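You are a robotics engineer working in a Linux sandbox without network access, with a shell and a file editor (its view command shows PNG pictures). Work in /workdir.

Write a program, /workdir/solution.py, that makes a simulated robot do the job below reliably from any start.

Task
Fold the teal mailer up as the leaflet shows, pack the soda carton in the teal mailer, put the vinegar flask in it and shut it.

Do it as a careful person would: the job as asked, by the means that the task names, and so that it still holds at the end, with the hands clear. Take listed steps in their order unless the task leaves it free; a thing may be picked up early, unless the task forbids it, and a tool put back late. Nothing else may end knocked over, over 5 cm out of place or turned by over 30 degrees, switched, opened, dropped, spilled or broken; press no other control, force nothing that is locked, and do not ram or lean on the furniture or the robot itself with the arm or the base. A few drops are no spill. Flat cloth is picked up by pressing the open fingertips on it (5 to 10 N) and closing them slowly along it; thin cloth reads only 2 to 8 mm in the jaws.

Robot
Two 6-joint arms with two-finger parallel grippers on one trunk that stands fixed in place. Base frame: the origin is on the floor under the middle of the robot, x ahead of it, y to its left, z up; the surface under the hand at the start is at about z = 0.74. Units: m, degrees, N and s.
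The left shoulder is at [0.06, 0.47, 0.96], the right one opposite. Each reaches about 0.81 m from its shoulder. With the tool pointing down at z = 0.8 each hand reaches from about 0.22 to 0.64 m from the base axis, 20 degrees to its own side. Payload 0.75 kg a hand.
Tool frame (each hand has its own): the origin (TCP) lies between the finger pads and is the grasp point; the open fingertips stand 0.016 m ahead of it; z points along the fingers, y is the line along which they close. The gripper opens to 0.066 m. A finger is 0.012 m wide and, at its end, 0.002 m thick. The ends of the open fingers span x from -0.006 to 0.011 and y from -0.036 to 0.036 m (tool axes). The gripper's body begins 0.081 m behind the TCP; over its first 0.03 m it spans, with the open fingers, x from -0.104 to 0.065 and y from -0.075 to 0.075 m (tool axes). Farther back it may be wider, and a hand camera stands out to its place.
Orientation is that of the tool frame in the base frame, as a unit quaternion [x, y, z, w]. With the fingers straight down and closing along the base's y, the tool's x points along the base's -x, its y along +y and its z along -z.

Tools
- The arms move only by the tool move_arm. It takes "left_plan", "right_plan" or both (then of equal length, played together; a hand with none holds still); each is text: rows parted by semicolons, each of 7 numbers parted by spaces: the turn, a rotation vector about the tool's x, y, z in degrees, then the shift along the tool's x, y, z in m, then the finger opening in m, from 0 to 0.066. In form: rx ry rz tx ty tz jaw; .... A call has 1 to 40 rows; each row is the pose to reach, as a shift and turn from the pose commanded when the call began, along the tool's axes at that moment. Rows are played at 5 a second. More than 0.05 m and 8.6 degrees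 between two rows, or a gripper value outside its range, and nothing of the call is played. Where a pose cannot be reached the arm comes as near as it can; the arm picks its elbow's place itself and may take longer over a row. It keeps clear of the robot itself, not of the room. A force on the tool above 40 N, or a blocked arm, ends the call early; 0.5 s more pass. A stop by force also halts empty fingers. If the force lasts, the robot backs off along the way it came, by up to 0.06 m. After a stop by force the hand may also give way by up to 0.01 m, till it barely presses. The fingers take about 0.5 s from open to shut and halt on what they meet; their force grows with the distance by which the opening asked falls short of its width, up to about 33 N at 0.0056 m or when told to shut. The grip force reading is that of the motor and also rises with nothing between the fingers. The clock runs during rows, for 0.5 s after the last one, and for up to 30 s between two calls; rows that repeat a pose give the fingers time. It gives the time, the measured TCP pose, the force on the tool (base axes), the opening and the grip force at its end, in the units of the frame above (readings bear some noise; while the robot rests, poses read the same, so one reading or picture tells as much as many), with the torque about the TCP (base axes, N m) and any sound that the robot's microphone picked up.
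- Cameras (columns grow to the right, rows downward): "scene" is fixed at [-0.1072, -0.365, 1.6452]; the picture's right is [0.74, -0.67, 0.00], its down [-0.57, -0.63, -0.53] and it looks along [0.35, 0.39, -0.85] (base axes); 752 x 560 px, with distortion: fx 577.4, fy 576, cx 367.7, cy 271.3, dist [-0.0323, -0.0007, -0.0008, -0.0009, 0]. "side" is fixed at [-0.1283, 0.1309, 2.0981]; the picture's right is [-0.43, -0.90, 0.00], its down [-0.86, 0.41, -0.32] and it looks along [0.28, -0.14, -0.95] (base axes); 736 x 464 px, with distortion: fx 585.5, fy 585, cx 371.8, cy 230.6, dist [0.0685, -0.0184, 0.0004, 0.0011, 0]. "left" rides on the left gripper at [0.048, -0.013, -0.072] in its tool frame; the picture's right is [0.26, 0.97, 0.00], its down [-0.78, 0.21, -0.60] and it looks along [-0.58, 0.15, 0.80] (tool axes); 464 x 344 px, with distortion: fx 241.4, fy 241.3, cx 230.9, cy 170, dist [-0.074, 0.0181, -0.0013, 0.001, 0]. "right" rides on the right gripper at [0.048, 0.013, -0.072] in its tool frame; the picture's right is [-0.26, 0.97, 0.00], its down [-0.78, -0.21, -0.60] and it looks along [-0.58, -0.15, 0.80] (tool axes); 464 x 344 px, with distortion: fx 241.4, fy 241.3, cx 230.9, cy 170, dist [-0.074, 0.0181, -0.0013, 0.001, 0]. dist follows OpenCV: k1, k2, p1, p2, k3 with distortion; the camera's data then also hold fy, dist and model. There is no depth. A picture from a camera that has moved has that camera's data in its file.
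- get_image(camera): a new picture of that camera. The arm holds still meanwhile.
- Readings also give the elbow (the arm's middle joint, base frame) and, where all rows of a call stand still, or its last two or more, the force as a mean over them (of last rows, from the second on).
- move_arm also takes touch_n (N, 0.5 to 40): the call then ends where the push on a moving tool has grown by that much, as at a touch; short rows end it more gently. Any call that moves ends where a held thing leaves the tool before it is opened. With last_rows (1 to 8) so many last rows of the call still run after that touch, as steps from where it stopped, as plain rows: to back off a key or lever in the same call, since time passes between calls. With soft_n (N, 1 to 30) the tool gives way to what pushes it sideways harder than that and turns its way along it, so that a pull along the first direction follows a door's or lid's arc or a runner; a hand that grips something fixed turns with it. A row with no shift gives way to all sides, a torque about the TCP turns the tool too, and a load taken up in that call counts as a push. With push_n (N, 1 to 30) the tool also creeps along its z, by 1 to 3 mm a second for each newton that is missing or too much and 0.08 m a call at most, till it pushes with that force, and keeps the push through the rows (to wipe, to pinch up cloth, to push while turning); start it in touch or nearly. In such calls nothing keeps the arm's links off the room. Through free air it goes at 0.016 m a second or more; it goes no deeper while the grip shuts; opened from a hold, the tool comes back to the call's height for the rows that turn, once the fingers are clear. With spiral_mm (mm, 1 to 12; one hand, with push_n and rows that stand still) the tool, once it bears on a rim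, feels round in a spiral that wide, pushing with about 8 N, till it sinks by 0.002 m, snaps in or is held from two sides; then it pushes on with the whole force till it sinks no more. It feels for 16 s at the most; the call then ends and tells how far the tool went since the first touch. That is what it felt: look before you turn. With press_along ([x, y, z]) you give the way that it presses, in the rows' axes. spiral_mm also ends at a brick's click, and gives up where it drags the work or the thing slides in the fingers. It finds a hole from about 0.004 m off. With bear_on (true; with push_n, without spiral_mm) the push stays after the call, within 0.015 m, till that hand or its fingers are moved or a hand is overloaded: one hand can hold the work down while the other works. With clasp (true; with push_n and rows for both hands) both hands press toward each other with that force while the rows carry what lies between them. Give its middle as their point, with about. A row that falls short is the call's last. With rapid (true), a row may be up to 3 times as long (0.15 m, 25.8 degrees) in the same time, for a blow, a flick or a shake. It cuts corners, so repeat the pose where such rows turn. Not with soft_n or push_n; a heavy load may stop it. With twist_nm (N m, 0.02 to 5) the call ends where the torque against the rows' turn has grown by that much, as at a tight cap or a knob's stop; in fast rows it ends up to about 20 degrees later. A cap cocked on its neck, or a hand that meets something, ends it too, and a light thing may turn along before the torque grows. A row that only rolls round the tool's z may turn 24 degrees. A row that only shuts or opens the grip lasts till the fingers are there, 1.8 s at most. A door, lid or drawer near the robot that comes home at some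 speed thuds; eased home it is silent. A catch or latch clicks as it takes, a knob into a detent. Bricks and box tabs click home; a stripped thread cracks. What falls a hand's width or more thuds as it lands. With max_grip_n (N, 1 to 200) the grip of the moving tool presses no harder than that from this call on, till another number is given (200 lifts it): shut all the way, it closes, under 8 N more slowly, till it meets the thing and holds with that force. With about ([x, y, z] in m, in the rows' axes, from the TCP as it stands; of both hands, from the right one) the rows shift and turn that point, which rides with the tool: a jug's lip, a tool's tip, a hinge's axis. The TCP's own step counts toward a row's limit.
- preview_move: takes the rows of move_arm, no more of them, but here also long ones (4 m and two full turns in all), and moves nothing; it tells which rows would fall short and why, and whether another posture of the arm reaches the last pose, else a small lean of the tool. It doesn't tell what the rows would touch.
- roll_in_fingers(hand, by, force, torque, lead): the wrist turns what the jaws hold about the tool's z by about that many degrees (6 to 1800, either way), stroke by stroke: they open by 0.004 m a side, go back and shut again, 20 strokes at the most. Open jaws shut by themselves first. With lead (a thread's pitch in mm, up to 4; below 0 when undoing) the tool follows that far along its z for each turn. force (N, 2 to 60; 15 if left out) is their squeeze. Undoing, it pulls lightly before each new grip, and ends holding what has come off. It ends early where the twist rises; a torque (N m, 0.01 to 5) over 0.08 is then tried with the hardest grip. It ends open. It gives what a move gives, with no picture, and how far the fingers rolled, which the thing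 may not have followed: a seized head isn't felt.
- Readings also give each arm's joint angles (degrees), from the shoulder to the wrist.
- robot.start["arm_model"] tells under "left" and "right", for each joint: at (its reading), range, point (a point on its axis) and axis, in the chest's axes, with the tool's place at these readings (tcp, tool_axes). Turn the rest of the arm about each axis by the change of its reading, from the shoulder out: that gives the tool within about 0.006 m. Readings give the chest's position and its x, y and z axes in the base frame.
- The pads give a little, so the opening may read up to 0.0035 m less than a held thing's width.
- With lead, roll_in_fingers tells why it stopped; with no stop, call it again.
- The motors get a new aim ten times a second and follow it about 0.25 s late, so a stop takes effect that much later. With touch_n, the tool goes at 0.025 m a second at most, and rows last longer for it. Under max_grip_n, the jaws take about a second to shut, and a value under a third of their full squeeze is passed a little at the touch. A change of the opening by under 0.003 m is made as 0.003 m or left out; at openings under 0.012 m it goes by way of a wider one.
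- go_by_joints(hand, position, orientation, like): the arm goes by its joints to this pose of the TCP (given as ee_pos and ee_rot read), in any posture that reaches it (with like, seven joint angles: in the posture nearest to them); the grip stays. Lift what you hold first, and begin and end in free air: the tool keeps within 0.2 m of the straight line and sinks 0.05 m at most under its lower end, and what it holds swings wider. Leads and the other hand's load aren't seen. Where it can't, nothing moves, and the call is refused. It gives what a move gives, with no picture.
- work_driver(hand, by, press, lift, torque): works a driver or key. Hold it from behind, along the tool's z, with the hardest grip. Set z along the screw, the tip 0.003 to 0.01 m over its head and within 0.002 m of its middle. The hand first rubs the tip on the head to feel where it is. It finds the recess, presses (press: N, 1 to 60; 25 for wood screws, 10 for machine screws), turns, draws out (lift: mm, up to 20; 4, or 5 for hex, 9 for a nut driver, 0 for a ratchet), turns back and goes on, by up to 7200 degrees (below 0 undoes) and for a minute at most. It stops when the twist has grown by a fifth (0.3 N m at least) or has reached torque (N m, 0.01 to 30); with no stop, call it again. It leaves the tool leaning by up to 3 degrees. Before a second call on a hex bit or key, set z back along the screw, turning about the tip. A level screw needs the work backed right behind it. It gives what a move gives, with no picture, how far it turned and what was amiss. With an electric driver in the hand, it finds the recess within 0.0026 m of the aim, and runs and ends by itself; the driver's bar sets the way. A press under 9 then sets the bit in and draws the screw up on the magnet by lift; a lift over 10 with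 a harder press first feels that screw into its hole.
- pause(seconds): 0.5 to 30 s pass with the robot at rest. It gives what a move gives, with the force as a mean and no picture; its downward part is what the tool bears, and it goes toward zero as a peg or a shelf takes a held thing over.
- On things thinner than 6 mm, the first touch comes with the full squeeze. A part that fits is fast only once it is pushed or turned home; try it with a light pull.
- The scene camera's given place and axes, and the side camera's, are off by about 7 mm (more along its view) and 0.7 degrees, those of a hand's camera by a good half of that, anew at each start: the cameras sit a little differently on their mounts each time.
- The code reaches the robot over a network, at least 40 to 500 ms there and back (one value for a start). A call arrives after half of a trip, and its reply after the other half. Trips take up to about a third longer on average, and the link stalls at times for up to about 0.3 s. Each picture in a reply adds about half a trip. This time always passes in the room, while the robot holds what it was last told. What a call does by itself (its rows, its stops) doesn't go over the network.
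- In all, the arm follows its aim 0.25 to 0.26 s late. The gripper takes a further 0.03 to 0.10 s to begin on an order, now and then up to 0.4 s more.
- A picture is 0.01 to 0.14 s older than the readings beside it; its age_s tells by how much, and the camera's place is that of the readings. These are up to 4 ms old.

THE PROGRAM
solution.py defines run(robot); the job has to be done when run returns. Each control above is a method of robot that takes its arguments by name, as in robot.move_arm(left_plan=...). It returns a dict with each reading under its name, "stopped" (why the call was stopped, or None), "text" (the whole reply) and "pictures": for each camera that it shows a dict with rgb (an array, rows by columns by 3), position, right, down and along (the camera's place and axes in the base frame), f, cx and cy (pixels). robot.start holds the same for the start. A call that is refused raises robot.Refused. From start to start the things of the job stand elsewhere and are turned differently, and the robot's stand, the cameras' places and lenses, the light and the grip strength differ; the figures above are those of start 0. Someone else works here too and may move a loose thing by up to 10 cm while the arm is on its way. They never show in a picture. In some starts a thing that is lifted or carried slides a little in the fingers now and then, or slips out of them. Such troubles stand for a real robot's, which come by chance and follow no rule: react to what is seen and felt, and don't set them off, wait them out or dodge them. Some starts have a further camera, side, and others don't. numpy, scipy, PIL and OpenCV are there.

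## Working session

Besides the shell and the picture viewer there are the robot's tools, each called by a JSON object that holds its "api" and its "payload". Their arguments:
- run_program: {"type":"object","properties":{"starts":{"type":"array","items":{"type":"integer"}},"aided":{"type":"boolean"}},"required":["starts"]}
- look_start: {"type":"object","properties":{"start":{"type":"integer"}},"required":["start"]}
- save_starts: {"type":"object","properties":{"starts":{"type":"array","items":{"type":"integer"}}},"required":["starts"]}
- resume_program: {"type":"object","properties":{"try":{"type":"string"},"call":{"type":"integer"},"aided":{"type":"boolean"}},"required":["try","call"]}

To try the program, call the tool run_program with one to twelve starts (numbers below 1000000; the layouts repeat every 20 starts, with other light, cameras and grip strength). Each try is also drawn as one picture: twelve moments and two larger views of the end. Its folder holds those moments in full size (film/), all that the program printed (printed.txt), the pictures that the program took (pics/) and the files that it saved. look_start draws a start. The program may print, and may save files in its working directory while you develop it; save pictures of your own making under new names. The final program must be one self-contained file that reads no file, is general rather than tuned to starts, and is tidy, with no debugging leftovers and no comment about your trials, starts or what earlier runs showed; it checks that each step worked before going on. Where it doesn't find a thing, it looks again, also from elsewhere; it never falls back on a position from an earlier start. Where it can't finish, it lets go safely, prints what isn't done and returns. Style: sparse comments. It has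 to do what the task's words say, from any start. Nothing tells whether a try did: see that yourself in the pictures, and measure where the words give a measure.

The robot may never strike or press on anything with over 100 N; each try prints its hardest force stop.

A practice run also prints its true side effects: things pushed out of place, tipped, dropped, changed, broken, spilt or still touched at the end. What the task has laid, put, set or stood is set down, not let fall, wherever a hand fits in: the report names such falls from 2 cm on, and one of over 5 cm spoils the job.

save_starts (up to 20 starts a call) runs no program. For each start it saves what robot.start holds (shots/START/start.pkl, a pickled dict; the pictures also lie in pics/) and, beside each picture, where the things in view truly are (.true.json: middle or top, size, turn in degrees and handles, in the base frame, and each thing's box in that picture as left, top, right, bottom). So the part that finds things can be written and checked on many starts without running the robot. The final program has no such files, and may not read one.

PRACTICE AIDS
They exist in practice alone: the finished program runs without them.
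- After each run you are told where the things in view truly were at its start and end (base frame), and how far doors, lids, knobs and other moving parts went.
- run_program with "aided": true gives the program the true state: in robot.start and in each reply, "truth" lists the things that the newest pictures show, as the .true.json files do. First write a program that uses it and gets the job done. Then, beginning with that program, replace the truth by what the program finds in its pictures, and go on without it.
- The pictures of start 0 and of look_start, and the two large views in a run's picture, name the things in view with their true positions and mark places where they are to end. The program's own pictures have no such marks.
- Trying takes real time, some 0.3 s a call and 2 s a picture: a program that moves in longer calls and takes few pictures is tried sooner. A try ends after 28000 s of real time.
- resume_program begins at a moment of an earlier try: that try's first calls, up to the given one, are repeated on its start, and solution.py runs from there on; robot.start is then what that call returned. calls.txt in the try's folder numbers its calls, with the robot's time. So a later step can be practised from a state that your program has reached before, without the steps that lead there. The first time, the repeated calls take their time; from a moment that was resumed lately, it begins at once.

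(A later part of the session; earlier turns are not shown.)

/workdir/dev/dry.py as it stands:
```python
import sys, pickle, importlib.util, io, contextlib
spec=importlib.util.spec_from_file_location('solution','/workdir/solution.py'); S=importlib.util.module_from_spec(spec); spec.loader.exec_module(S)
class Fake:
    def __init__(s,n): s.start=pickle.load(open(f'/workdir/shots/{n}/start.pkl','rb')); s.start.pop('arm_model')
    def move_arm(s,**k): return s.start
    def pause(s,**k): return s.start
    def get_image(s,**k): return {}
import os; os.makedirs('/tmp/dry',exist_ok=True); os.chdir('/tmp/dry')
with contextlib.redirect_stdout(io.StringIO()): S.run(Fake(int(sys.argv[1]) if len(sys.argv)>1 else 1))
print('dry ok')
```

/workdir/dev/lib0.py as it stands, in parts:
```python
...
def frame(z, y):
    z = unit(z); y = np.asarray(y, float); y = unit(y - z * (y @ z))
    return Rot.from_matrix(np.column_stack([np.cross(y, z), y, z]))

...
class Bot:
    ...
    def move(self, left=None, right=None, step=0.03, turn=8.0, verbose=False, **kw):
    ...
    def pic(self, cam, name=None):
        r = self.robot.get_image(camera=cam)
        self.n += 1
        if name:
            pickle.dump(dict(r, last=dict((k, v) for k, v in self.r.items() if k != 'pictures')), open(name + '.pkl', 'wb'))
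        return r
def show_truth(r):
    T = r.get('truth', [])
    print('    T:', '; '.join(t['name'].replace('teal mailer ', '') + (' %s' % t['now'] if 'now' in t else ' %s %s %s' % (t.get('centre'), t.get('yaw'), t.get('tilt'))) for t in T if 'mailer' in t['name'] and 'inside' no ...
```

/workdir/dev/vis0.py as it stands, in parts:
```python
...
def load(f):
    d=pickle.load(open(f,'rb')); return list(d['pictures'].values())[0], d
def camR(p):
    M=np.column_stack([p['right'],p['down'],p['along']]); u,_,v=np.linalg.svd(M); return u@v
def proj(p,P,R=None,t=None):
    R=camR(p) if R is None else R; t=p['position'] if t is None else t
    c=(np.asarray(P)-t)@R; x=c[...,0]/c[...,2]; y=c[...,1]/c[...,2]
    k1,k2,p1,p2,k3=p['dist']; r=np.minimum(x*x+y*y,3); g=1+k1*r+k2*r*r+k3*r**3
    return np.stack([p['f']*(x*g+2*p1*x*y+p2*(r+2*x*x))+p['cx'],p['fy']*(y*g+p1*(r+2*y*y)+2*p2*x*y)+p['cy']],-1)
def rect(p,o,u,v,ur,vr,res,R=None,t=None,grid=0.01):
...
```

View /tmp/a.png

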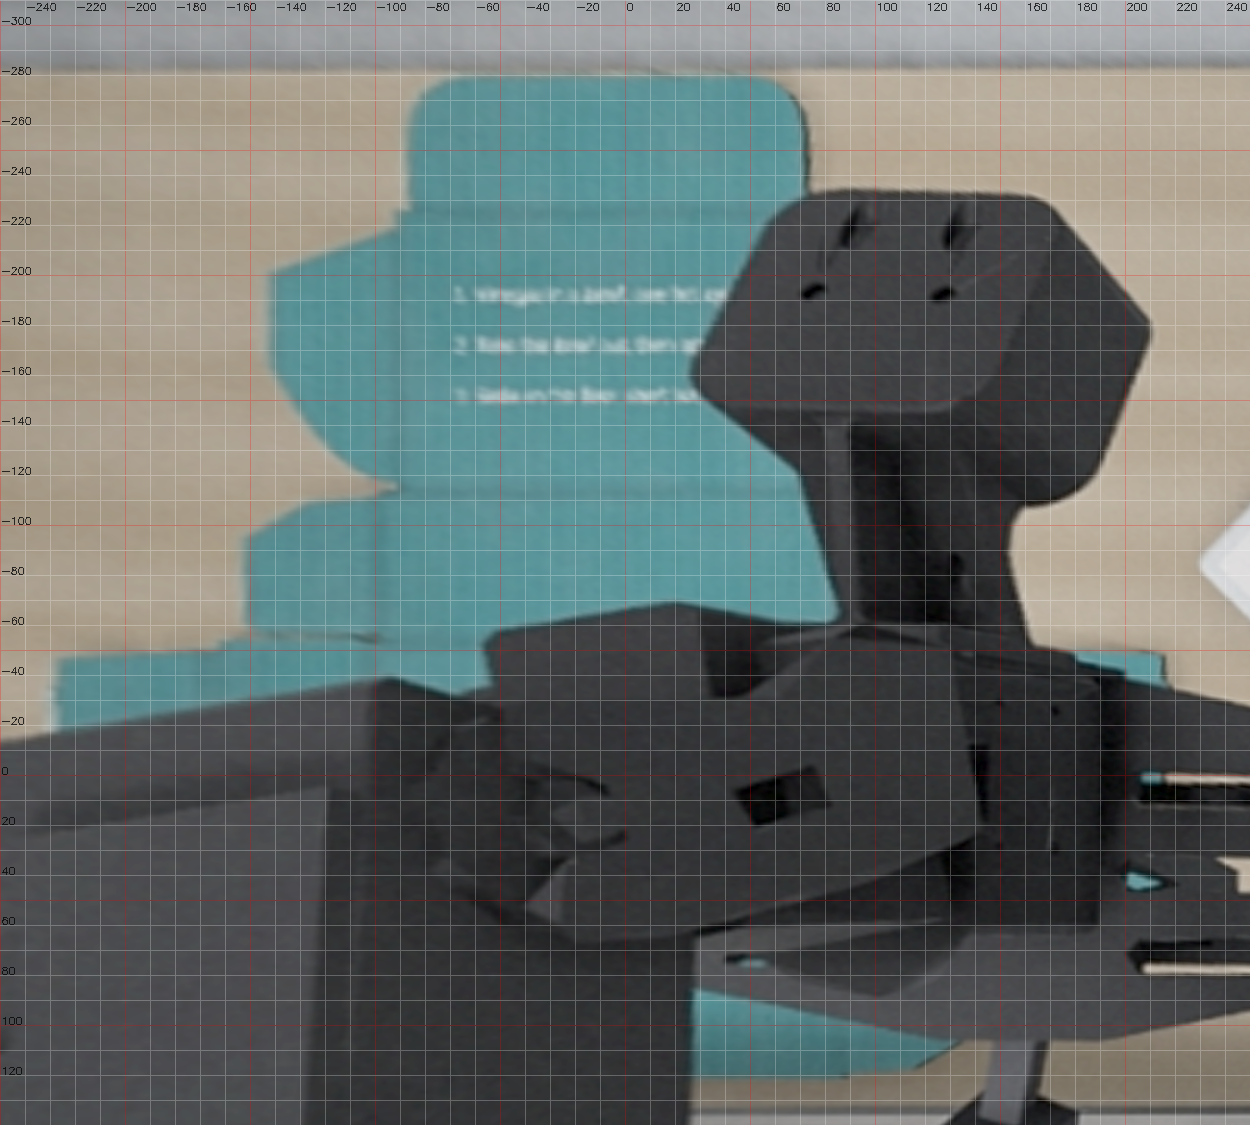

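View /tmp/b.png

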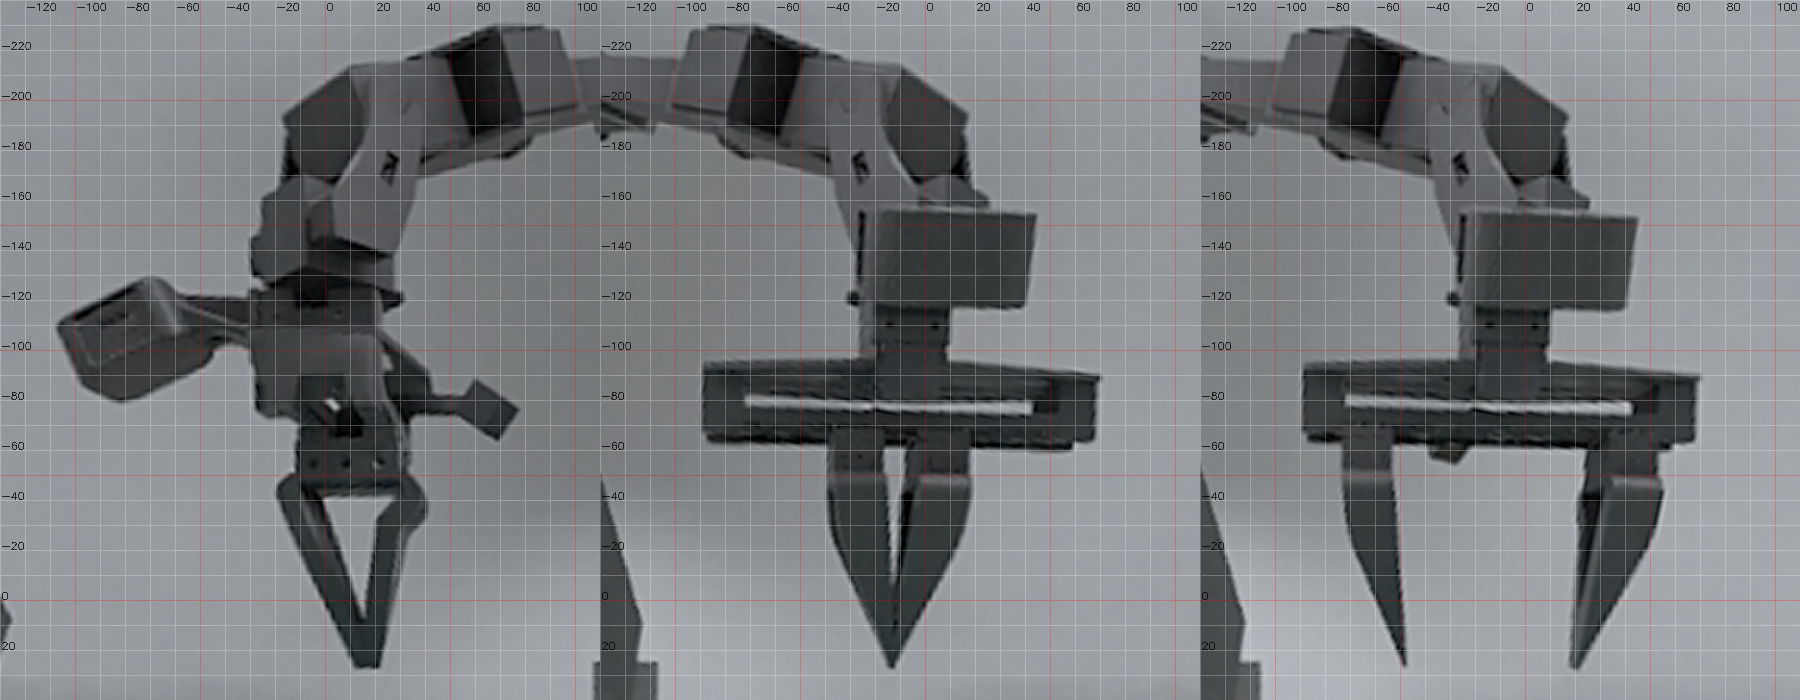

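```bash
cd /workdir/dev; cat > outline0.py <<'EOF'
from vis0 import *
from scipy.optimize import least_squares
from scipy.ndimage import map_coordinates
half=np.array([(-115,10),(-115,90),(-112,91),(-112,120),(-98,142),(-59,142),(-59,92),(-56,92),(-56,157),(-50,159),(-50,217),(50,217),(50,159),(56,157),(56,92),(59,92),(59,142),(98,142),(112,120),(112,91),(115,90),(116,82),(120,95),(130,110),(145,123),(165,134),(202,134),(219,84),(226,84),(226,79),(262,79),(272,74),(278,60)])/1000.
poly=np.vstack([half,half[::-1]*[1,-1]])
def samples():
    P=[];N=[]
    for a,b in zip(poly,np.roll(poly,-1,0)):
        L=np.linalg.norm(b-a)
        if L<0.015: continue
        for s in np.arange(0.004,L-0.003,0.003):
            q=a+(b-a)*s/L
            if 0.05<abs(q[0])<0.062 and 0.09<abs(q[1])<0.147: continue
            if abs(q[1])<0.012 and q[0]<0: continue
            if abs(q[1])>0.21 and 0.015<abs(q[0])<0.043: continue
            P.append([*q,0]); N.append([-(b-a)[1]/L,(b-a)[0]/L,0])
    return np.array(P),np.array(N)
def teal(rgb):
    f=rgb.astype(np.float32)+4
    return (f[...,1]+f[...,2]-2*f[...,0])/f.sum(-1)
def fit(p,o):
    P,N=samples(); P=P+o
    T=cv2.GaussianBlur(teal(p['rgb']),(0,0),0.6); V=p['rgb'][...,0].astype(float)
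    R=camR(p); t=p['position'].copy()
    for rng in (22,16,10,6,4,4):
        uv=proj(p,P,R,t); d=proj(p,P+np.cross(N,[0,0,1])*1e-3,R,t)-uv; n=np.stack([-d[:,1],d[:,0]],1); n/=np.linalg.norm(n,axis=1)[:,None]
        n*=np.sign(((proj(p,P+N*1e-3,R,t)-uv)*n).sum(1))[:,None]
        s=np.arange(-rng,rng+.01,.25); Q=uv[:,None]+s[None,:,None]*n[:,None]
        pr=map_coordinates(T,[Q[...,1],Q[...,0]],order=1,cval=np.nan)
        g=pr[:,:-8]-pr[:,8:]; g=np.nan_to_num(g); k=g.argmax(1); E=Q[np.arange(len(P)),k+4]
        o2=E+4*n; ok=(g.max(1)>0.15)&(map_coordinates(V,[o2[:,1],o2[:,0]],order=1)>70)
        def res(x): return np.r_[((proj(p,P[ok],Rot.from_rotvec(x[:3]).as_matrix()@R,t+x[3:])-E[ok])*n[ok]).sum(1),(t+x[3:]-p['position'])/0.01]
        r=least_squares(res,np.zeros(6),loss='soft_l1',f_scale=0.5); R=Rot.from_rotvec(r.x[:3]).as_matrix()@R; t=t+r.x[3:]
    print(ok.sum(),np.std(r.fun).round(2),np.round((t-p['position'])*1000,1),np.degrees(Rot.from_matrix(R@camR(p).T).as_rotvec()).round(1))
    return R,t
if __name__=='__main__':
    o=np.array([0.342,0.03,0.752]); ims=[]
    for n in ('top1','top2','top3'):
        p,d=load('../runs/003_start1/%s.pkl'%n); R,t=fit(p,o)
        ims.append(rect(p,o,[0,-1,0],[-1,0,0],(-0.02,0.235),(-0.295,0.135),0.0004,R,t))
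    cv2.imwrite('/tmp/a.png',np.hstack(ims))
EOF
python3 outline0.py
```

```text
297 0.79 [ 3.4  2.  -2.3] [ 2.8  0.9 -1.5]
196 1.02 [ 4.1  0.8 -4.7] [ 2.8  0.3 -1.3]
158 1.08 [ 5.4  7.  -1.5] [ 1.9  1.5 -1.9]
```

View /tmp/a.png

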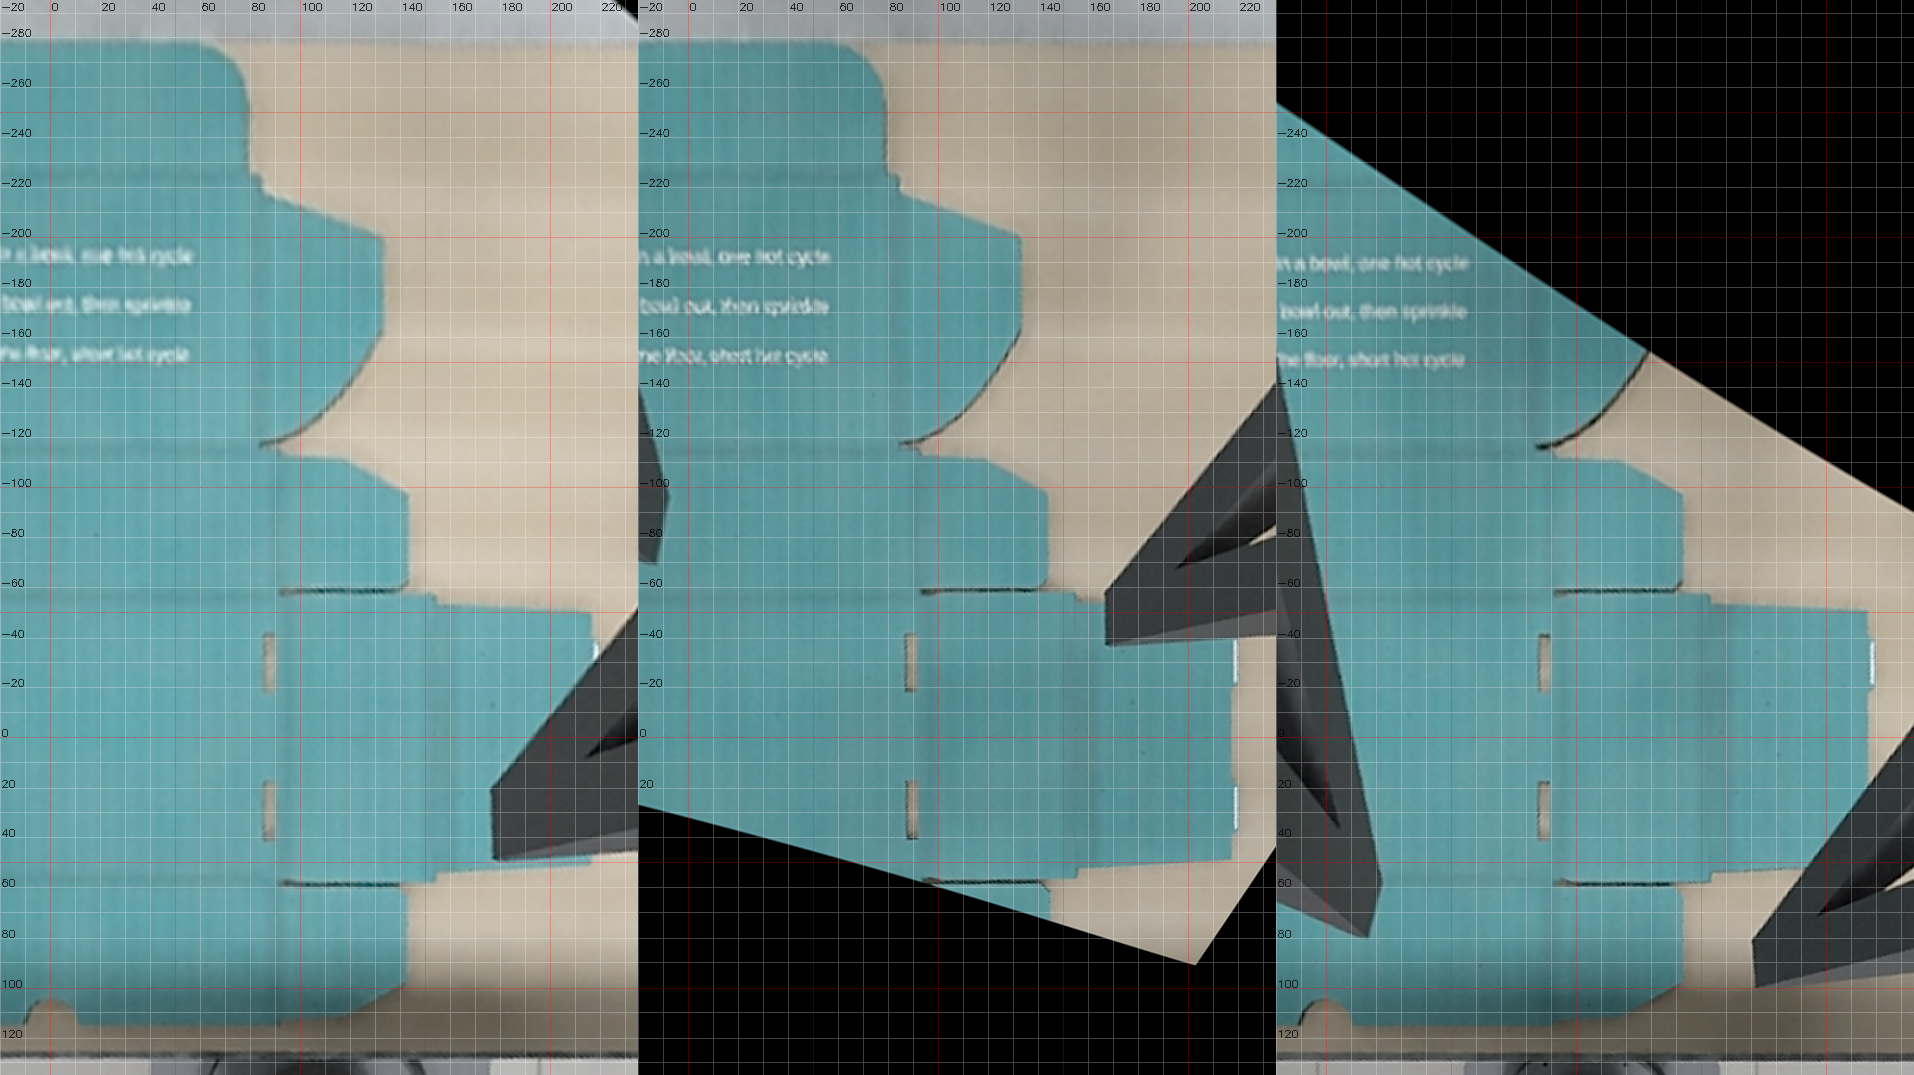

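```bash
cd /workdir; cat >> dev/lib0.py <<'EOF'

_LOG = []
def print(*a, **k):
    if not _LOG: _LOG.append(open('log.txt', 'w'))
    _LOG[0].write(' '.join(str(x) for x in a) + '\n'); _LOG[0].flush()
TIP = np.array([0.0025, 0, 0.016])
def at(p, R, jaw=0.0, f=0):
    return (np.asarray(p) - R.apply(TIP + [0, f * jaw / 2, 0]), R, jaw)
EOF
cat > dev/e3.py <<'EOF'
def run(robot):
    b = Bot(robot)
    c = np.array([0.342, 0.03, 0.749])
    P = lambda x, y, z: c + np.array([x, y, z]) / 1000
    RL = frame([0, -0.7, -1], [1, 0, 0])
    RR = frame([0, 0.84, -1], [0, 1, 0])
    b.move(left=[at(P(0, 30, 100), RL)], right=[at(P(80, -170, 100), RR)])
    b.move(left=[at(P(0, 30, 20), RL, 0.066)], right=[at(P(80, -170, 20), RR)])
    b.move(left=[at(P(0, 30, -15), RL, 0.066)], right=[at(P(80, -170, -6), RR)], step=0.005)
    show_truth(b.pic('left', 'a0')); b.pic('right', 'r0')
    b.move(right=[at(P(80, -140, -4), RR)], step=0.004)
    show_truth(b.pic('right', 'r1'))
    k = 1
    for y, z in [(-135, 15), (-125, 30), (-100, 40), (-85, 40), (-130, 40), (-65, 35), (-130, 45), (-50, 20), (-130, 50)]:
        b.move(right=[at(P(80, y, z), RR)], step=0.006)
        show_truth(b.pic('left', 'a%d' % k)); k += 1
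    b.r = robot.pause(seconds=20)
    show_truth(b.pic('left', 'a%d' % k)); k += 1
    b.move(right=[at(P(0, -245, 50), RR), at(P(0, -245, 20), RR)])
    b.move(right=[at(P(0, -245, -6), RR), at(P(0, -214, -4), RR)], step=0.004)
    for y, z in [(-208, 15), (-195, 30), (-160, 40), (-130, 45), (-180, 45), (-90, 45), (-150, 45), (-70, 40), (-150, 45)]:
        b.move(right=[at(P(0, y, z), RR)], step=0.006)
        show_truth(b.pic('left', 'a%d' % k)); k += 1
EOF
cat dev/lib0.py dev/e3.py > solution.py; python3 dev/dry.py
```

```text
dry ok
```

{"api": "run_program", "payload": {"starts": [1], "aided": true}}

```text
start 1: the program ran to its end; ended at 90 s after 47 calls; force stops 0; side effects: ck box is still touched; picture: runs/004_start1/film.png
truly, at the start (base frame, m): teal mailer middle [0.342, 0.03, 0.75], turned -90.0 degrees; soda carton middle [0.341, 0.353, 0.764], turned -56.0 degrees; teal mailer inside top [0.346, 0.03, 0.752], turned -90.0 degrees; vinegar flask middle [0.408, -0.262, 0.761], turned -134.0 degrees; teal mailer left wall top middle [0.342, 0.186, 0.75], turned to -0.0 degrees (shut 90.0, open 0.0); teal mailer left inner wall middle [0.342, 0.218, 0.75], turned to -0.0 degrees (shut 90.0, open 0.0); teal mailer left outer wall middle [0.342, 0.153, 0.75], turned to 0.0 degrees (shut 90.0, open 0.0); teal mailer left back ear middle [0.427, 0.145, 0.75], turned to 0.0 degrees (shut 90.0, open 0.0); teal mailer left front ear middle [0.257, 0.145, 0.75], turned to -0.0 degrees (shut 90.0, open 0.0); teal mailer left lid wing middle [0.513, 0.134, 0.75], turned to 0.0 degrees (shut 90.0, open 0.0); teal mailer right front ear middle [0.257, -0.085, 0.75], turned to -0.0 degrees (shut 90.0, open 0.0); teal mailer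 right outer wall middle [0.342, -0.093, 0.75], turned to 0.0 degrees (shut 90.0, open 0.0); teal mailer back wall middle [0.428, 0.03, 0.75], turned to -0.0 degrees (shut 90.0, open 0.0); teal mailer front wall middle [0.256, 0.03, 0.75], turned to 0.0 degrees (shut 90.0, open 0.0); cleaning kit board middle [0.42, 0.03, 0.744], turned -90.0 degrees; teal mailer right wall top middle [0.342, -0.126, 0.75], turned to -0.0 degrees (shut 90.0, open 0.0)
truly, at the end (base frame, m): teal mailer middle [0.346, 0.024, 0.75], turned -90.0 degrees; soda carton middle [0.341, 0.352, 0.764], turned -56.0 degrees; teal mailer inside top [0.35, 0.024, 0.752], turned -90.0 degrees; vinegar flask middle [0.413, -0.231, 0.761], turned -135.0 degrees; teal mailer right wall top middle [0.347, -0.132, 0.75], turned to -0.0 degrees (shut 90.0, open 0.0); teal mailer right outer wall middle [0.347, -0.099, 0.75], turned to 0.0 degrees (shut 90.0, open 0.0); teal mailer right inner wall middle [0.347, -0.164, 0.75], turned to -0.0 degrees (shut 90.0, open 0.0); cleaning kit board middle [0.421, 0.029, 0.744], turned -90.0 degrees; teal mailer left outer wall middle [0.345, 0.147, 0.751], turned to 0.0 degrees (shut 90.0, open 0.0); teal mailer back wall middle [0.432, 0.025, 0.75], turned to 0.0 degrees (shut 90.0, open 0.0); teal mailer front wall middle [0.261, 0.024, 0.75], turned to 0.0 degrees (shut 90.0, open 0.0); teal mailer right back ear middle [0.432, -0.09, 0.75], turned to 0.0 degrees (shut 90.0, open 0.0); teal mailer right front ear middle [0.262, -0.091, 0.751], turned to 0.0 degrees (shut 90.0, open 0.0); teal mailer left back ear middle [0.43, 0.139, 0.75], turned to 0.0 degrees (shut 90.0, open 0.0); teal mailer left wall top middle [0.345, 0.18, 0.751], turned to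 -0.0 degrees (shut 90.0, open 0.0); teal mailer left front ear middle [0.261, 0.138, 0.751], turned to 0.0 degrees (shut 90.0, open 0.0)
truly, parts that move: teal mailer left wall top turns from 90 (shut) to 0 (open) degrees: -0 at the start, -0 to -0 on the way, -0 at the end; teal mailer left inner wall turns from 90 (shut) to 0 (open) degrees: -0 at the start, -0 to -0 on the way, -0 at the end; teal mailer left outer wall turns from 90 (shut) to 0 (open) degrees: 0 at the start, 0 to 0 on the way, 0 at the end; teal mailer left back ear turns from 90 (shut) to 0 (open) degrees: 0 at the start, 0 to 0 on the way, 0 at the end; teal mailer left front ear turns from 90 (shut) to 0 (open) degrees: -0 at the start, -0 to -0 on the way, 0 at the end; teal mailer left lid wing turns from 90 (shut) to 0 (open) degrees: 0 at the start, 0 to 0 on the way, 0 at the end; teal mailer right front ear turns from 90 (shut) to 0 (open) degrees: -0 at the start, -0 to -0 on the way, 0 at the end; teal mailer right outer wall turns from 90 (shut) to 0 (open) degrees: 0 at the start, 0 to 0 on the way, 0 at the end
```

```bash
cd /workdir; cat $(ls -d runs/* | tail -1)/log.txt | sed 's/rot \[[^]]*\]//; s/dq.*//'; python3 dev/mont.py last 5 0.8 'a*' r1
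```

```text
1 t=3.2 left cmd [0.342  0.0671 0.8635] err [ 1.4 -1.8  4.5]  F [-3.3, 1.7, 2.8] w 0.0 
1 t=3.2 right cmd [ 0.4245 -0.1503  0.8613] err [2.8 2.6 5.9]  F [0.7, 0.9, 3.7] w 0.0 
2 t=4.6 left cmd [0.342  0.0671 0.7835] err [ 2.  -4.2  6.4]  F [0.5, -1.1, 3.0] w 0.066 
2 t=4.6 right cmd [ 0.4245 -0.1503  0.7813] err [2.2 2.7 7.7]  F [1.1, 0.2, 3.7] w 0.0 
3 t=6.9 left cmd [0.342  0.0671 0.7485] err [ 3.6 -6.3 18.5]  F [-8.0, 10.4, 22.2] w 0.066 
3 t=6.9 right cmd [ 0.4245 -0.1503  0.7553] err [ 1.9  3.2 10.6]  F [-7.0, -4.4, 14.1] w 0.0 
    T: teal mailer [0.344, 0.027, 0.75] -90.0 0
6 t=10.1 right cmd [ 0.4245 -0.1203  0.7573] err [ 4.6 -1.8  8.2]  F [-7.0, -7.2, 8.3] w 0.0 
    T: teal mailer [0.345, 0.026, 0.75] -90.0 0
8 t=12.0 right cmd [ 0.4245 -0.1153  0.7763] err [-3.  -1.9 -9.7]  F [0.6, 1.3, -7.0] w 0.0 
    T: teal mailer [0.345, 0.026, 0.75] -90.0 0
10 t=14.0 right cmd [ 0.4245 -0.1053  0.7913] err [ -4.2  -3.  -10.4]  F [-0.9, -1.5, -5.9] w 0.0 
    T: teal mailer [0.345, 0.026, 0.75] -90.0 0
12 t=16.2 right cmd [ 0.4245 -0.0803  0.8013] err [-3.  -2.9 -6.2]  F [-4.0, -4.0, -1.6] w 0.0 
    T: teal mailer [0.345, 0.026, 0.75] -90.0 0
14 t=17.9 right cmd [ 0.4245 -0.0653  0.8013] err [-1.5 -1.3  2.1]  F [-8.3, -6.5, 4.5] w 0.0 
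    T: teal mailer [0.345, 0.026, 0.75] -90.0 0
16 t=20.6 right cmd [ 0.4245 -0.1103  0.8013] err [-2.3  4.5 -7.6]  F [8.9, 6.4, -5.7] w 0.0 
    T: teal mailer [0.345, 0.025, 0.75] -90.0 0
18 t=24.0 right cmd [ 0.4245 -0.0453  0.7963] err [-1.5 -1.7  2. ]  F [-8.9, -7.1, 2.5] w 0.0 
    T: teal mailer [0.345, 0.025, 0.75] -90.0 0
20 t=27.3 right cmd [ 0.4245 -0.1103  0.8063] err [-2.3  4.  -7.2]  F [8.2, 7.2, -4.9] w 0.0 
    T: teal mailer [0.345, 0.025, 0.75] -90.0 0
22 t=31.3 right cmd [ 0.4245 -0.0303  0.7813] err [-1.  -0.7  2.6]  F [-8.2, -7.2, 4.3] w 0.0 
    T: teal mailer [0.345, 0.025, 0.75] -90.0 0
24 t=35.4 right cmd [ 0.4245 -0.1103  0.8113] err [-2.9  4.1 -7. ]  F [8.9, 6.5, -5.2] w 0.0 
    T: teal mailer [0.346, 0.025, 0.75] -90.0 0
    T: teal mailer [0.346, 0.025, 0.75] -90.0 0
27 t=59.1 right cmd [ 0.3445 -0.2253  0.7813] err [1.4 5.4 5.1]  F [0.2, -0.1, 4.0] w 0.0 
28 t=62.8 right cmd [ 0.3445 -0.1943  0.7573] err [ 7.5 -8.2  3.3]  F [-6.0, -11.6, 7.2] w 0.0 
29 t=64.3 right cmd [ 0.3445 -0.1883  0.7763] err [-4.6  0.2 -4.9]  F [-2.0, -0.7, -6.2] w 0.0 
    T: teal mailer [0.346, 0.024, 0.75] -90.0 0
31 t=66.2 right cmd [ 0.3445 -0.1753  0.7913] err [-4.1 -0.9 -5. ]  F [-1.7, -1.3, -6.1] w 0.0 
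    T: teal mailer [0.346, 0.024, 0.75] -90.0 0
33 t=68.7 right cmd [ 0.3445 -0.1403  0.8013] err [-3.4 -1.9 -4.4]  F [-3.2, -2.7, -4.7] w 0.0 
    T: teal mailer [0.346, 0.024, 0.75] -90.0 0
35 t=71.0 right cmd [ 0.3445 -0.1103  0.8063] err [-1.6  0.1  2.5]  F [-5.6, -5.9, 2.7] w 0.0 
    T: teal mailer [0.346, 0.024, 0.75] -90.0 0
37 t=74.0 right cmd [ 0.3445 -0.1603  0.8063] err [-1.   5.3 -3. ]  F [6.0, 6.3, -5.5] w 0.0 
    T: teal mailer [0.346, 0.024, 0.75] -90.0 0
39 t=78.1 right cmd [ 0.3445 -0.0703  0.8063] err [-1.5 -0.7  3.5]  F [-5.7, -6.5, 2.5] w 0.0 
    T: teal mailer [0.346, 0.024, 0.75] -90.0 0
41 t=81.2 right cmd [ 0.3445 -0.1303  0.8063] err [-0.8  4.7 -3.2]  F [7.3, 6.0, -5.7] w 0.0 
    T: teal mailer [0.346, 0.024, 0.75] -90.0 0
43 t=85.1 right cmd [ 0.3445 -0.0503  0.8013] err [-0.5 -1.6  2.1]  F [-6.5, -6.6, 2.1] w 0.0 
    T: teal mailer [0.346, 0.024, 0.75] -90.0 0
45 t=89.1 right cmd [ 0.3445 -0.1303  0.8063] err [-0.5  4.5 -3.7]  F [5.5, 6.5, -4.7] w 0.0 
    T: teal mailer [0.346, 0.024, 0.75] -90.0 0
```

View /tmp/a.png

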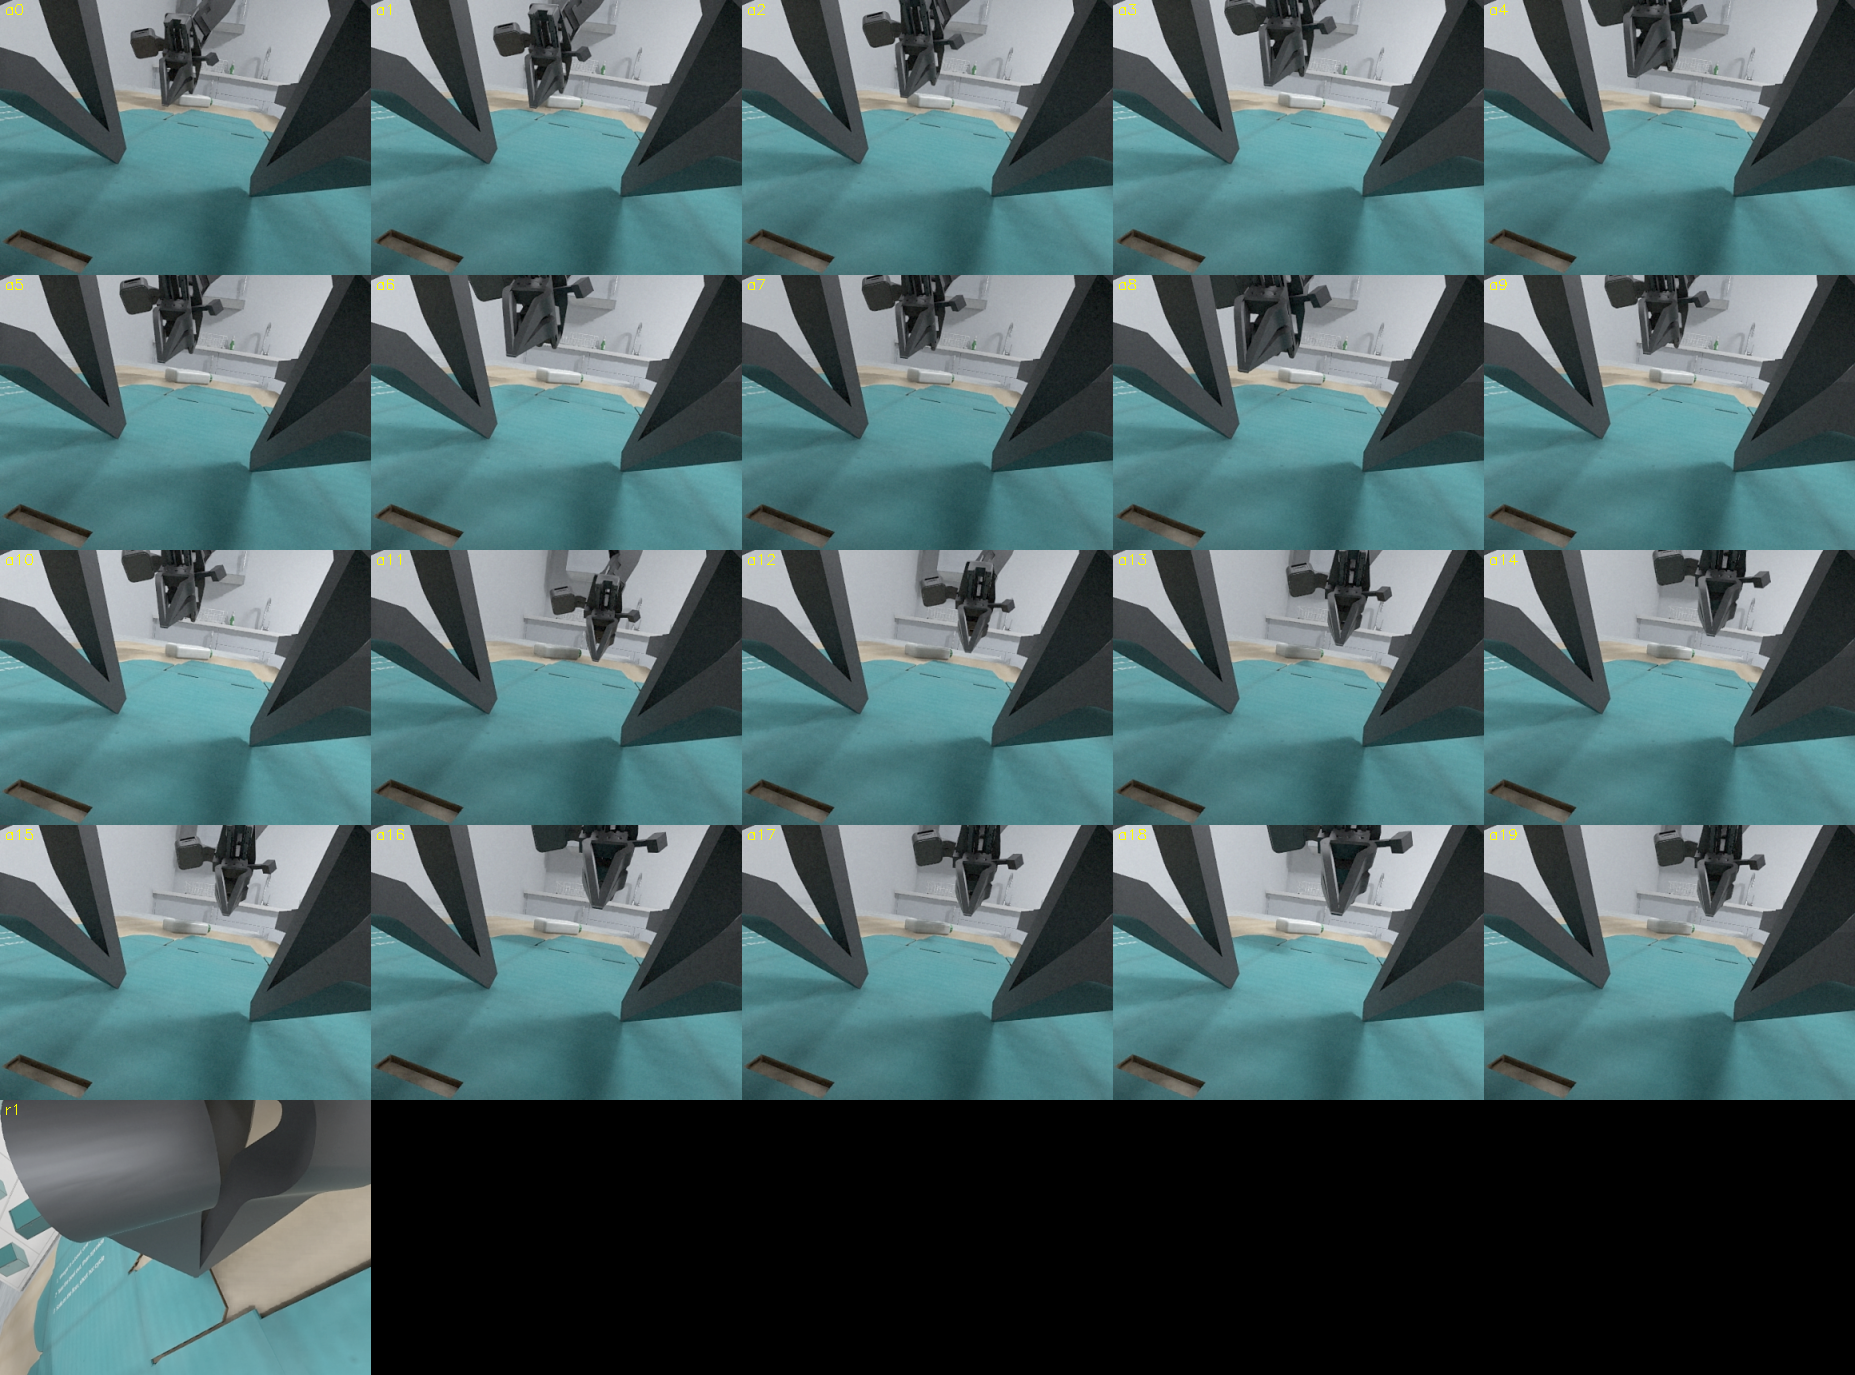

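```bash
cd /workdir; cat > dev/e3.py <<'EOF'
def run(robot):
    b = Bot(robot)
    c = np.array([0.342, -0.02, 0.749])
    P = lambda x, y, z: c + np.array([x, y, z]) / 1000
    RL = frame([0, -0.7, -1], [1, 0, 0])
    RR = frame([0, 0.84, -1], [0, 1, 0])
    b.move(left=[at(P(0, 30, 100), RL)], right=[at(P(80, -170, 100), RR)])
    b.move(left=[at(P(0, 30, 20), RL, 0.066)], right=[at(P(80, -170, 20), RR)])
    b.move(left=[at(P(0, 30, -15), RL, 0.066)], right=[at(P(80, -170, -8), RR)], step=0.005)
    b.pic('right', 'r0')
    b.move(right=[at(P(80, -135, -6), RR)], step=0.004)
    show_truth(b.pic('right', 'r1'))
    k = 1
    for y, z in [(-130, 20), (-100, 40), (-85, 40), (-130, 40), (-65, 35), (-130, 45), (-50, 20), (-130, 50)]:
        b.move(right=[at(P(80, y, z), RR)], step=0.006)
        show_truth(b.pic('left', 'a%d' % k)); k += 1
    b.r = robot.pause(seconds=20)
    show_truth(b.pic('left', 'a%d' % k)); k += 1
    RR = frame([0, 1.2, -1], [0, 1, 0])
    A = lambda y, z: at(P(0, y, z), RR, 0.066, -1)
    b.move(right=[A(-245, 50), A(-245, 20)])
    b.move(right=[A(-245, -8), A(-208, -6)], step=0.004)
    show_truth(b.pic('right', 'r2'))
    for y, z in [(-200, 15), (-190, 30), (-160, 40), (-130, 45), (-180, 45)]:
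        b.move(right=[A(y, z)], step=0.006)
        show_truth(b.pic('left', 'a%d' % k)); k += 1
EOF
cat dev/lib0.py dev/e3.py > solution.py; python3 dev/dry.py 9
```

```text
dry ok
```

{"api": "run_program", "payload": {"starts": [9], "aided": true}}

```text
start 9: the program ran to its end; ended at 80 s after 37 calls; force stops 0; side effects: ck box is still touched; picture: runs/005_start9/film.png
truly, at the start (base frame, m): teal mailer middle [0.342, -0.02, 0.75], turned -90.0 degrees; soda carton middle [0.42, 0.328, 0.764], turned 124.0 degrees; teal mailer inside top [0.346, -0.02, 0.752], turned -90.0 degrees; vinegar flask middle [0.389, -0.374, 0.761], turned -18.0 degrees; teal mailer left wall top middle [0.342, 0.136, 0.75], turned to -0.0 degrees (shut 90.0, open 0.0); teal mailer left inner wall middle [0.342, 0.168, 0.75], turned to -0.0 degrees (shut 90.0, open 0.0); teal mailer left outer wall middle [0.342, 0.103, 0.75], turned to 0.0 degrees (shut 90.0, open 0.0); teal mailer left front ear middle [0.257, 0.095, 0.75], turned to -0.0 degrees (shut 90.0, open 0.0); teal mailer left back ear middle [0.427, 0.095, 0.75], turned to 0.0 degrees (shut 90.0, open 0.0); teal mailer right inner wall middle [0.342, -0.208, 0.75], turned to -0.0 degrees (shut 90.0, open 0.0); teal mailer right wall top middle [0.342, -0.176, 0.75], turned to -0.0 degrees (shut 90.0, open 0.0); teal mailer right back ear middle [0.427, -0.135, 0.75], turned to 0.0 degrees (shut 90.0, open 0.0); teal mailer right outer wall middle [0.342, -0.143, 0.75], turned to 0.0 degrees (shut 90.0, open 0.0); teal mailer front wall middle [0.256, -0.02, 0.75], turned to 0.0 degrees (shut 90.0, open 0.0); teal mailer back wall middle [0.428, -0.02, 0.75], turned to -0.0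 degrees (shut 90.0, open 0.0); teal mailer right lid wing middle [0.513, -0.124, 0.75], turned to 0.0 degrees (shut 90.0, open 0.0)
truly, at the end (base frame, m): teal mailer middle [0.345, -0.026, 0.75], turned -90.0 degrees; soda carton middle [0.42, 0.327, 0.764], turned 124.0 degrees; teal mailer inside top [0.349, -0.026, 0.752], turned -90.0 degrees; vinegar flask middle [0.393, -0.353, 0.761], turned -19.0 degrees; cleaning kit board middle [0.42, -0.021, 0.744], turned -90.0 degrees; teal mailer right wall top middle [0.346, -0.182, 0.75], turned to -0.0 degrees (shut 90.0, open 0.0); teal mailer right inner wall middle [0.346, -0.214, 0.75], turned to 0.0 degrees (shut 90.0, open 0.0); teal mailer left outer wall middle [0.345, 0.097, 0.75], turned to 0.0 degrees (shut 90.0, open 0.0); teal mailer back wall middle [0.431, -0.026, 0.75], turned to -0.0 degrees (shut 90.0, open 0.0); teal mailer right outer wall middle [0.346, -0.149, 0.75], turned to 0.0 degrees (shut 90.0, open 0.0); teal mailer front wall middle [0.259, -0.027, 0.75], turned to 0.0 degrees (shut 90.0, open 0.0); teal mailer left back ear middle [0.429, 0.089, 0.75], turned to 0.0 degrees (shut 90.0, open 0.0); teal mailer left front ear middle [0.26, 0.088, 0.751], turned to 0.0 degrees (shut 90.0, open 0.0); teal mailer right back ear middle [0.43, -0.141, 0.75], turned to -0.0 degrees (shut 90.0, open 0.0); teal mailer left wall top middle [0.345, 0.13, 0.751], turned to -0.0 degrees (shut 90.0, open 0.0); teal mailer right front ear middle [0.261, -0.141, 0.751], turned to 0.0 degrees (shut 90.0, open 0.0)
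truly, parts that move: teal mailer left wall top turns from 90 (shut) to 0 (open) degrees: -0 at the start, -0 to -0 on the way, -0 at the end; teal mailer left inner wall turns from 90 (shut) to 0 (open) degrees: -0 at the start, -0 to -0 on the way, -0 at the end; teal mailer left outer wall turns from 90 (shut) to 0 (open) degrees: 0 at the start, 0 to 0 on the way, 0 at the end; teal mailer left front ear turns from 90 (shut) to 0 (open) degrees: -0 at the start, -0 to -0 on the way, 0 at the end; teal mailer left back ear turns from 90 (shut) to 0 (open) degrees: 0 at the start, 0 to 0 on the way, 0 at the end; teal mailer right inner wall turns from 90 (shut) to 0 (open) degrees: -0 at the start, -0 to -0 on the way, 0 at the end; teal mailer right wall top turns from 90 (shut) to 0 (open) degrees: -0 at the start, -0 to -0 on the way, -0 at the end; teal mailer right back ear turns from 90 (shut) to 0 (open) degrees: 0 at the start, 0 to 0 on the way, -0 at the end
```

```bash
cd /workdir; cat $(ls -d runs/* | tail -1)/log.txt | sed 's/rot \[[^]]*\]//; s/dq.*//'; python3 dev/mont.py last 5 0.7 'a*' 'r*'
```

```text
1 t=3.4 left cmd [0.342  0.0171 0.8635] err [-3.3  1.   0.5]  F [-5.2, 6.5, 1.1] w 0.0 
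1 t=3.4 right cmd [ 0.4245 -0.2003  0.8613] err [2.1 3.7 6.2]  F [0.8, 0.7, 3.3] w 0.0 
2 t=4.9 left cmd [0.342  0.0171 0.7835] err [ 2.2 -2.6  4.3]  F [-1.9, 1.2, 3.5] w 0.0659 
2 t=4.9 right cmd [ 0.4245 -0.2003  0.7813] err [1.7 2.8 4.4]  F [-0.2, 0.7, 4.2] w 0.0 
3 t=7.4 left cmd [0.342  0.0171 0.7485] err [ 3.8 -5.3 17.6]  F [-7.5, 9.3, 17.2] w 0.066 
3 t=7.4 right cmd [ 0.4245 -0.2003  0.7533] err [-1.3  1.8  2.2]  F [-4.8, -1.4, 5.1] w 0.0 
5 t=10.6 right cmd [ 0.4245 -0.1653  0.7553] err [1.5 0.1 3. ]  F [-6.8, -4.1, 2.8] w 0.0 
    T: teal mailer [0.344, -0.025, 0.75] -90.0 0
7 t=13.1 right cmd [ 0.4245 -0.1603  0.7813] err [ 0.1 -2.6 -6.9]  F [1.1, 0.0, -7.1] w 0.0 
    T: teal mailer [0.344, -0.025, 0.75] -90.0 0
9 t=16.0 right cmd [ 0.4245 -0.1303  0.8013] err [ -2.2  -4.3 -10. ]  F [-0.2, -0.1, -6.2] w 0.0 
    T: teal mailer [0.344, -0.025, 0.75] -90.0 0
11 t=18.0 right cmd [ 0.4245 -0.1153  0.8013] err [-0.1 -2.  -1.4]  F [-4.6, -4.0, 0.6] w 0.0 
    T: teal mailer [0.344, -0.025, 0.75] -90.0 0
13 t=21.0 right cmd [ 0.4245 -0.1603  0.8013] err [-0.4  2.1 -5.7]  F [6.7, 4.4, -4.4] w 0.0 
    T: teal mailer [0.345, -0.025, 0.75] -90.0 0
15 t=24.7 right cmd [ 0.4245 -0.0953  0.7963] err [ 0.2 -2.5  2. ]  F [-6.3, -4.8, 2.7] w 0.0 
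    T: teal mailer [0.345, -0.025, 0.75] -90.0 0
17 t=28.3 right cmd [ 0.4245 -0.1603  0.8063] err [ 0.2  2.  -5.4]  F [7.5, 4.3, -5.3] w 0.0 
    T: teal mailer [0.345, -0.025, 0.75] -90.0 0
19 t=32.5 right cmd [ 0.4245 -0.0803  0.7813] err [ 1.4 -2.2  3. ]  F [-6.9, -5.5, 2.3] w 0.0 
    T: teal mailer [0.345, -0.026, 0.75] -90.0 0
21 t=36.9 right cmd [ 0.4245 -0.1603  0.8113] err [-1.   2.1 -5. ]  F [7.0, 4.6, -6.4] w 0.0 
    T: teal mailer [0.345, -0.026, 0.75] -90.0 0
    T: teal mailer [0.345, -0.026, 0.75] -90.0 0
24 t=61.4 right cmd [ 0.3445 -0.2562  0.8046] err [2.  3.9 4.4]  F [0.2, 0.2, 3.7] w 0.066 
25 t=65.8 right cmd [ 0.3445 -0.2192  0.7786] err [ 5.1 -3.1  4.1]  F [-3.9, -6.0, 6.4] w 0.0659 
    T: teal mailer [0.345, -0.026, 0.75] -90.0 0
27 t=68.1 right cmd [ 0.3445 -0.2112  0.7996] err [ 1.5 -0.6 -2.6]  F [3.7, 0.3, -6.8] w 0.066 
    T: teal mailer [0.345, -0.026, 0.75] -90.0 0
29 t=70.3 right cmd [ 0.3445 -0.2012  0.8146] err [-1.5 -1.9 -3.8]  F [-0.6, -2.3, -5.4] w 0.066 
    T: teal mailer [0.345, -0.026, 0.75] -90.0 0
31 t=73.1 right cmd [ 0.3445 -0.1712  0.8246] err [-1.7 -2.9 -4.5]  F [0.1, -2.0, -5.8] w 0.066 
    T: teal mailer [0.345, -0.026, 0.75] -90.0 0
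33 t=75.8 right cmd [ 0.3445 -0.1412  0.8296] err [ 0.1 -2.  -0.3]  F [-3.5, -3.3, 0.0] w 0.066 
    T: teal mailer [0.345, -0.026, 0.75] -90.0 0
35 t=79.2 right cmd [ 0.3445 -0.1912  0.8296] err [ 1.8  2.3 -1.4]  F [4.5, 2.4, -5.3] w 0.066 
    T: teal mailer [0.345, -0.026, 0.75] -90.0 0
```

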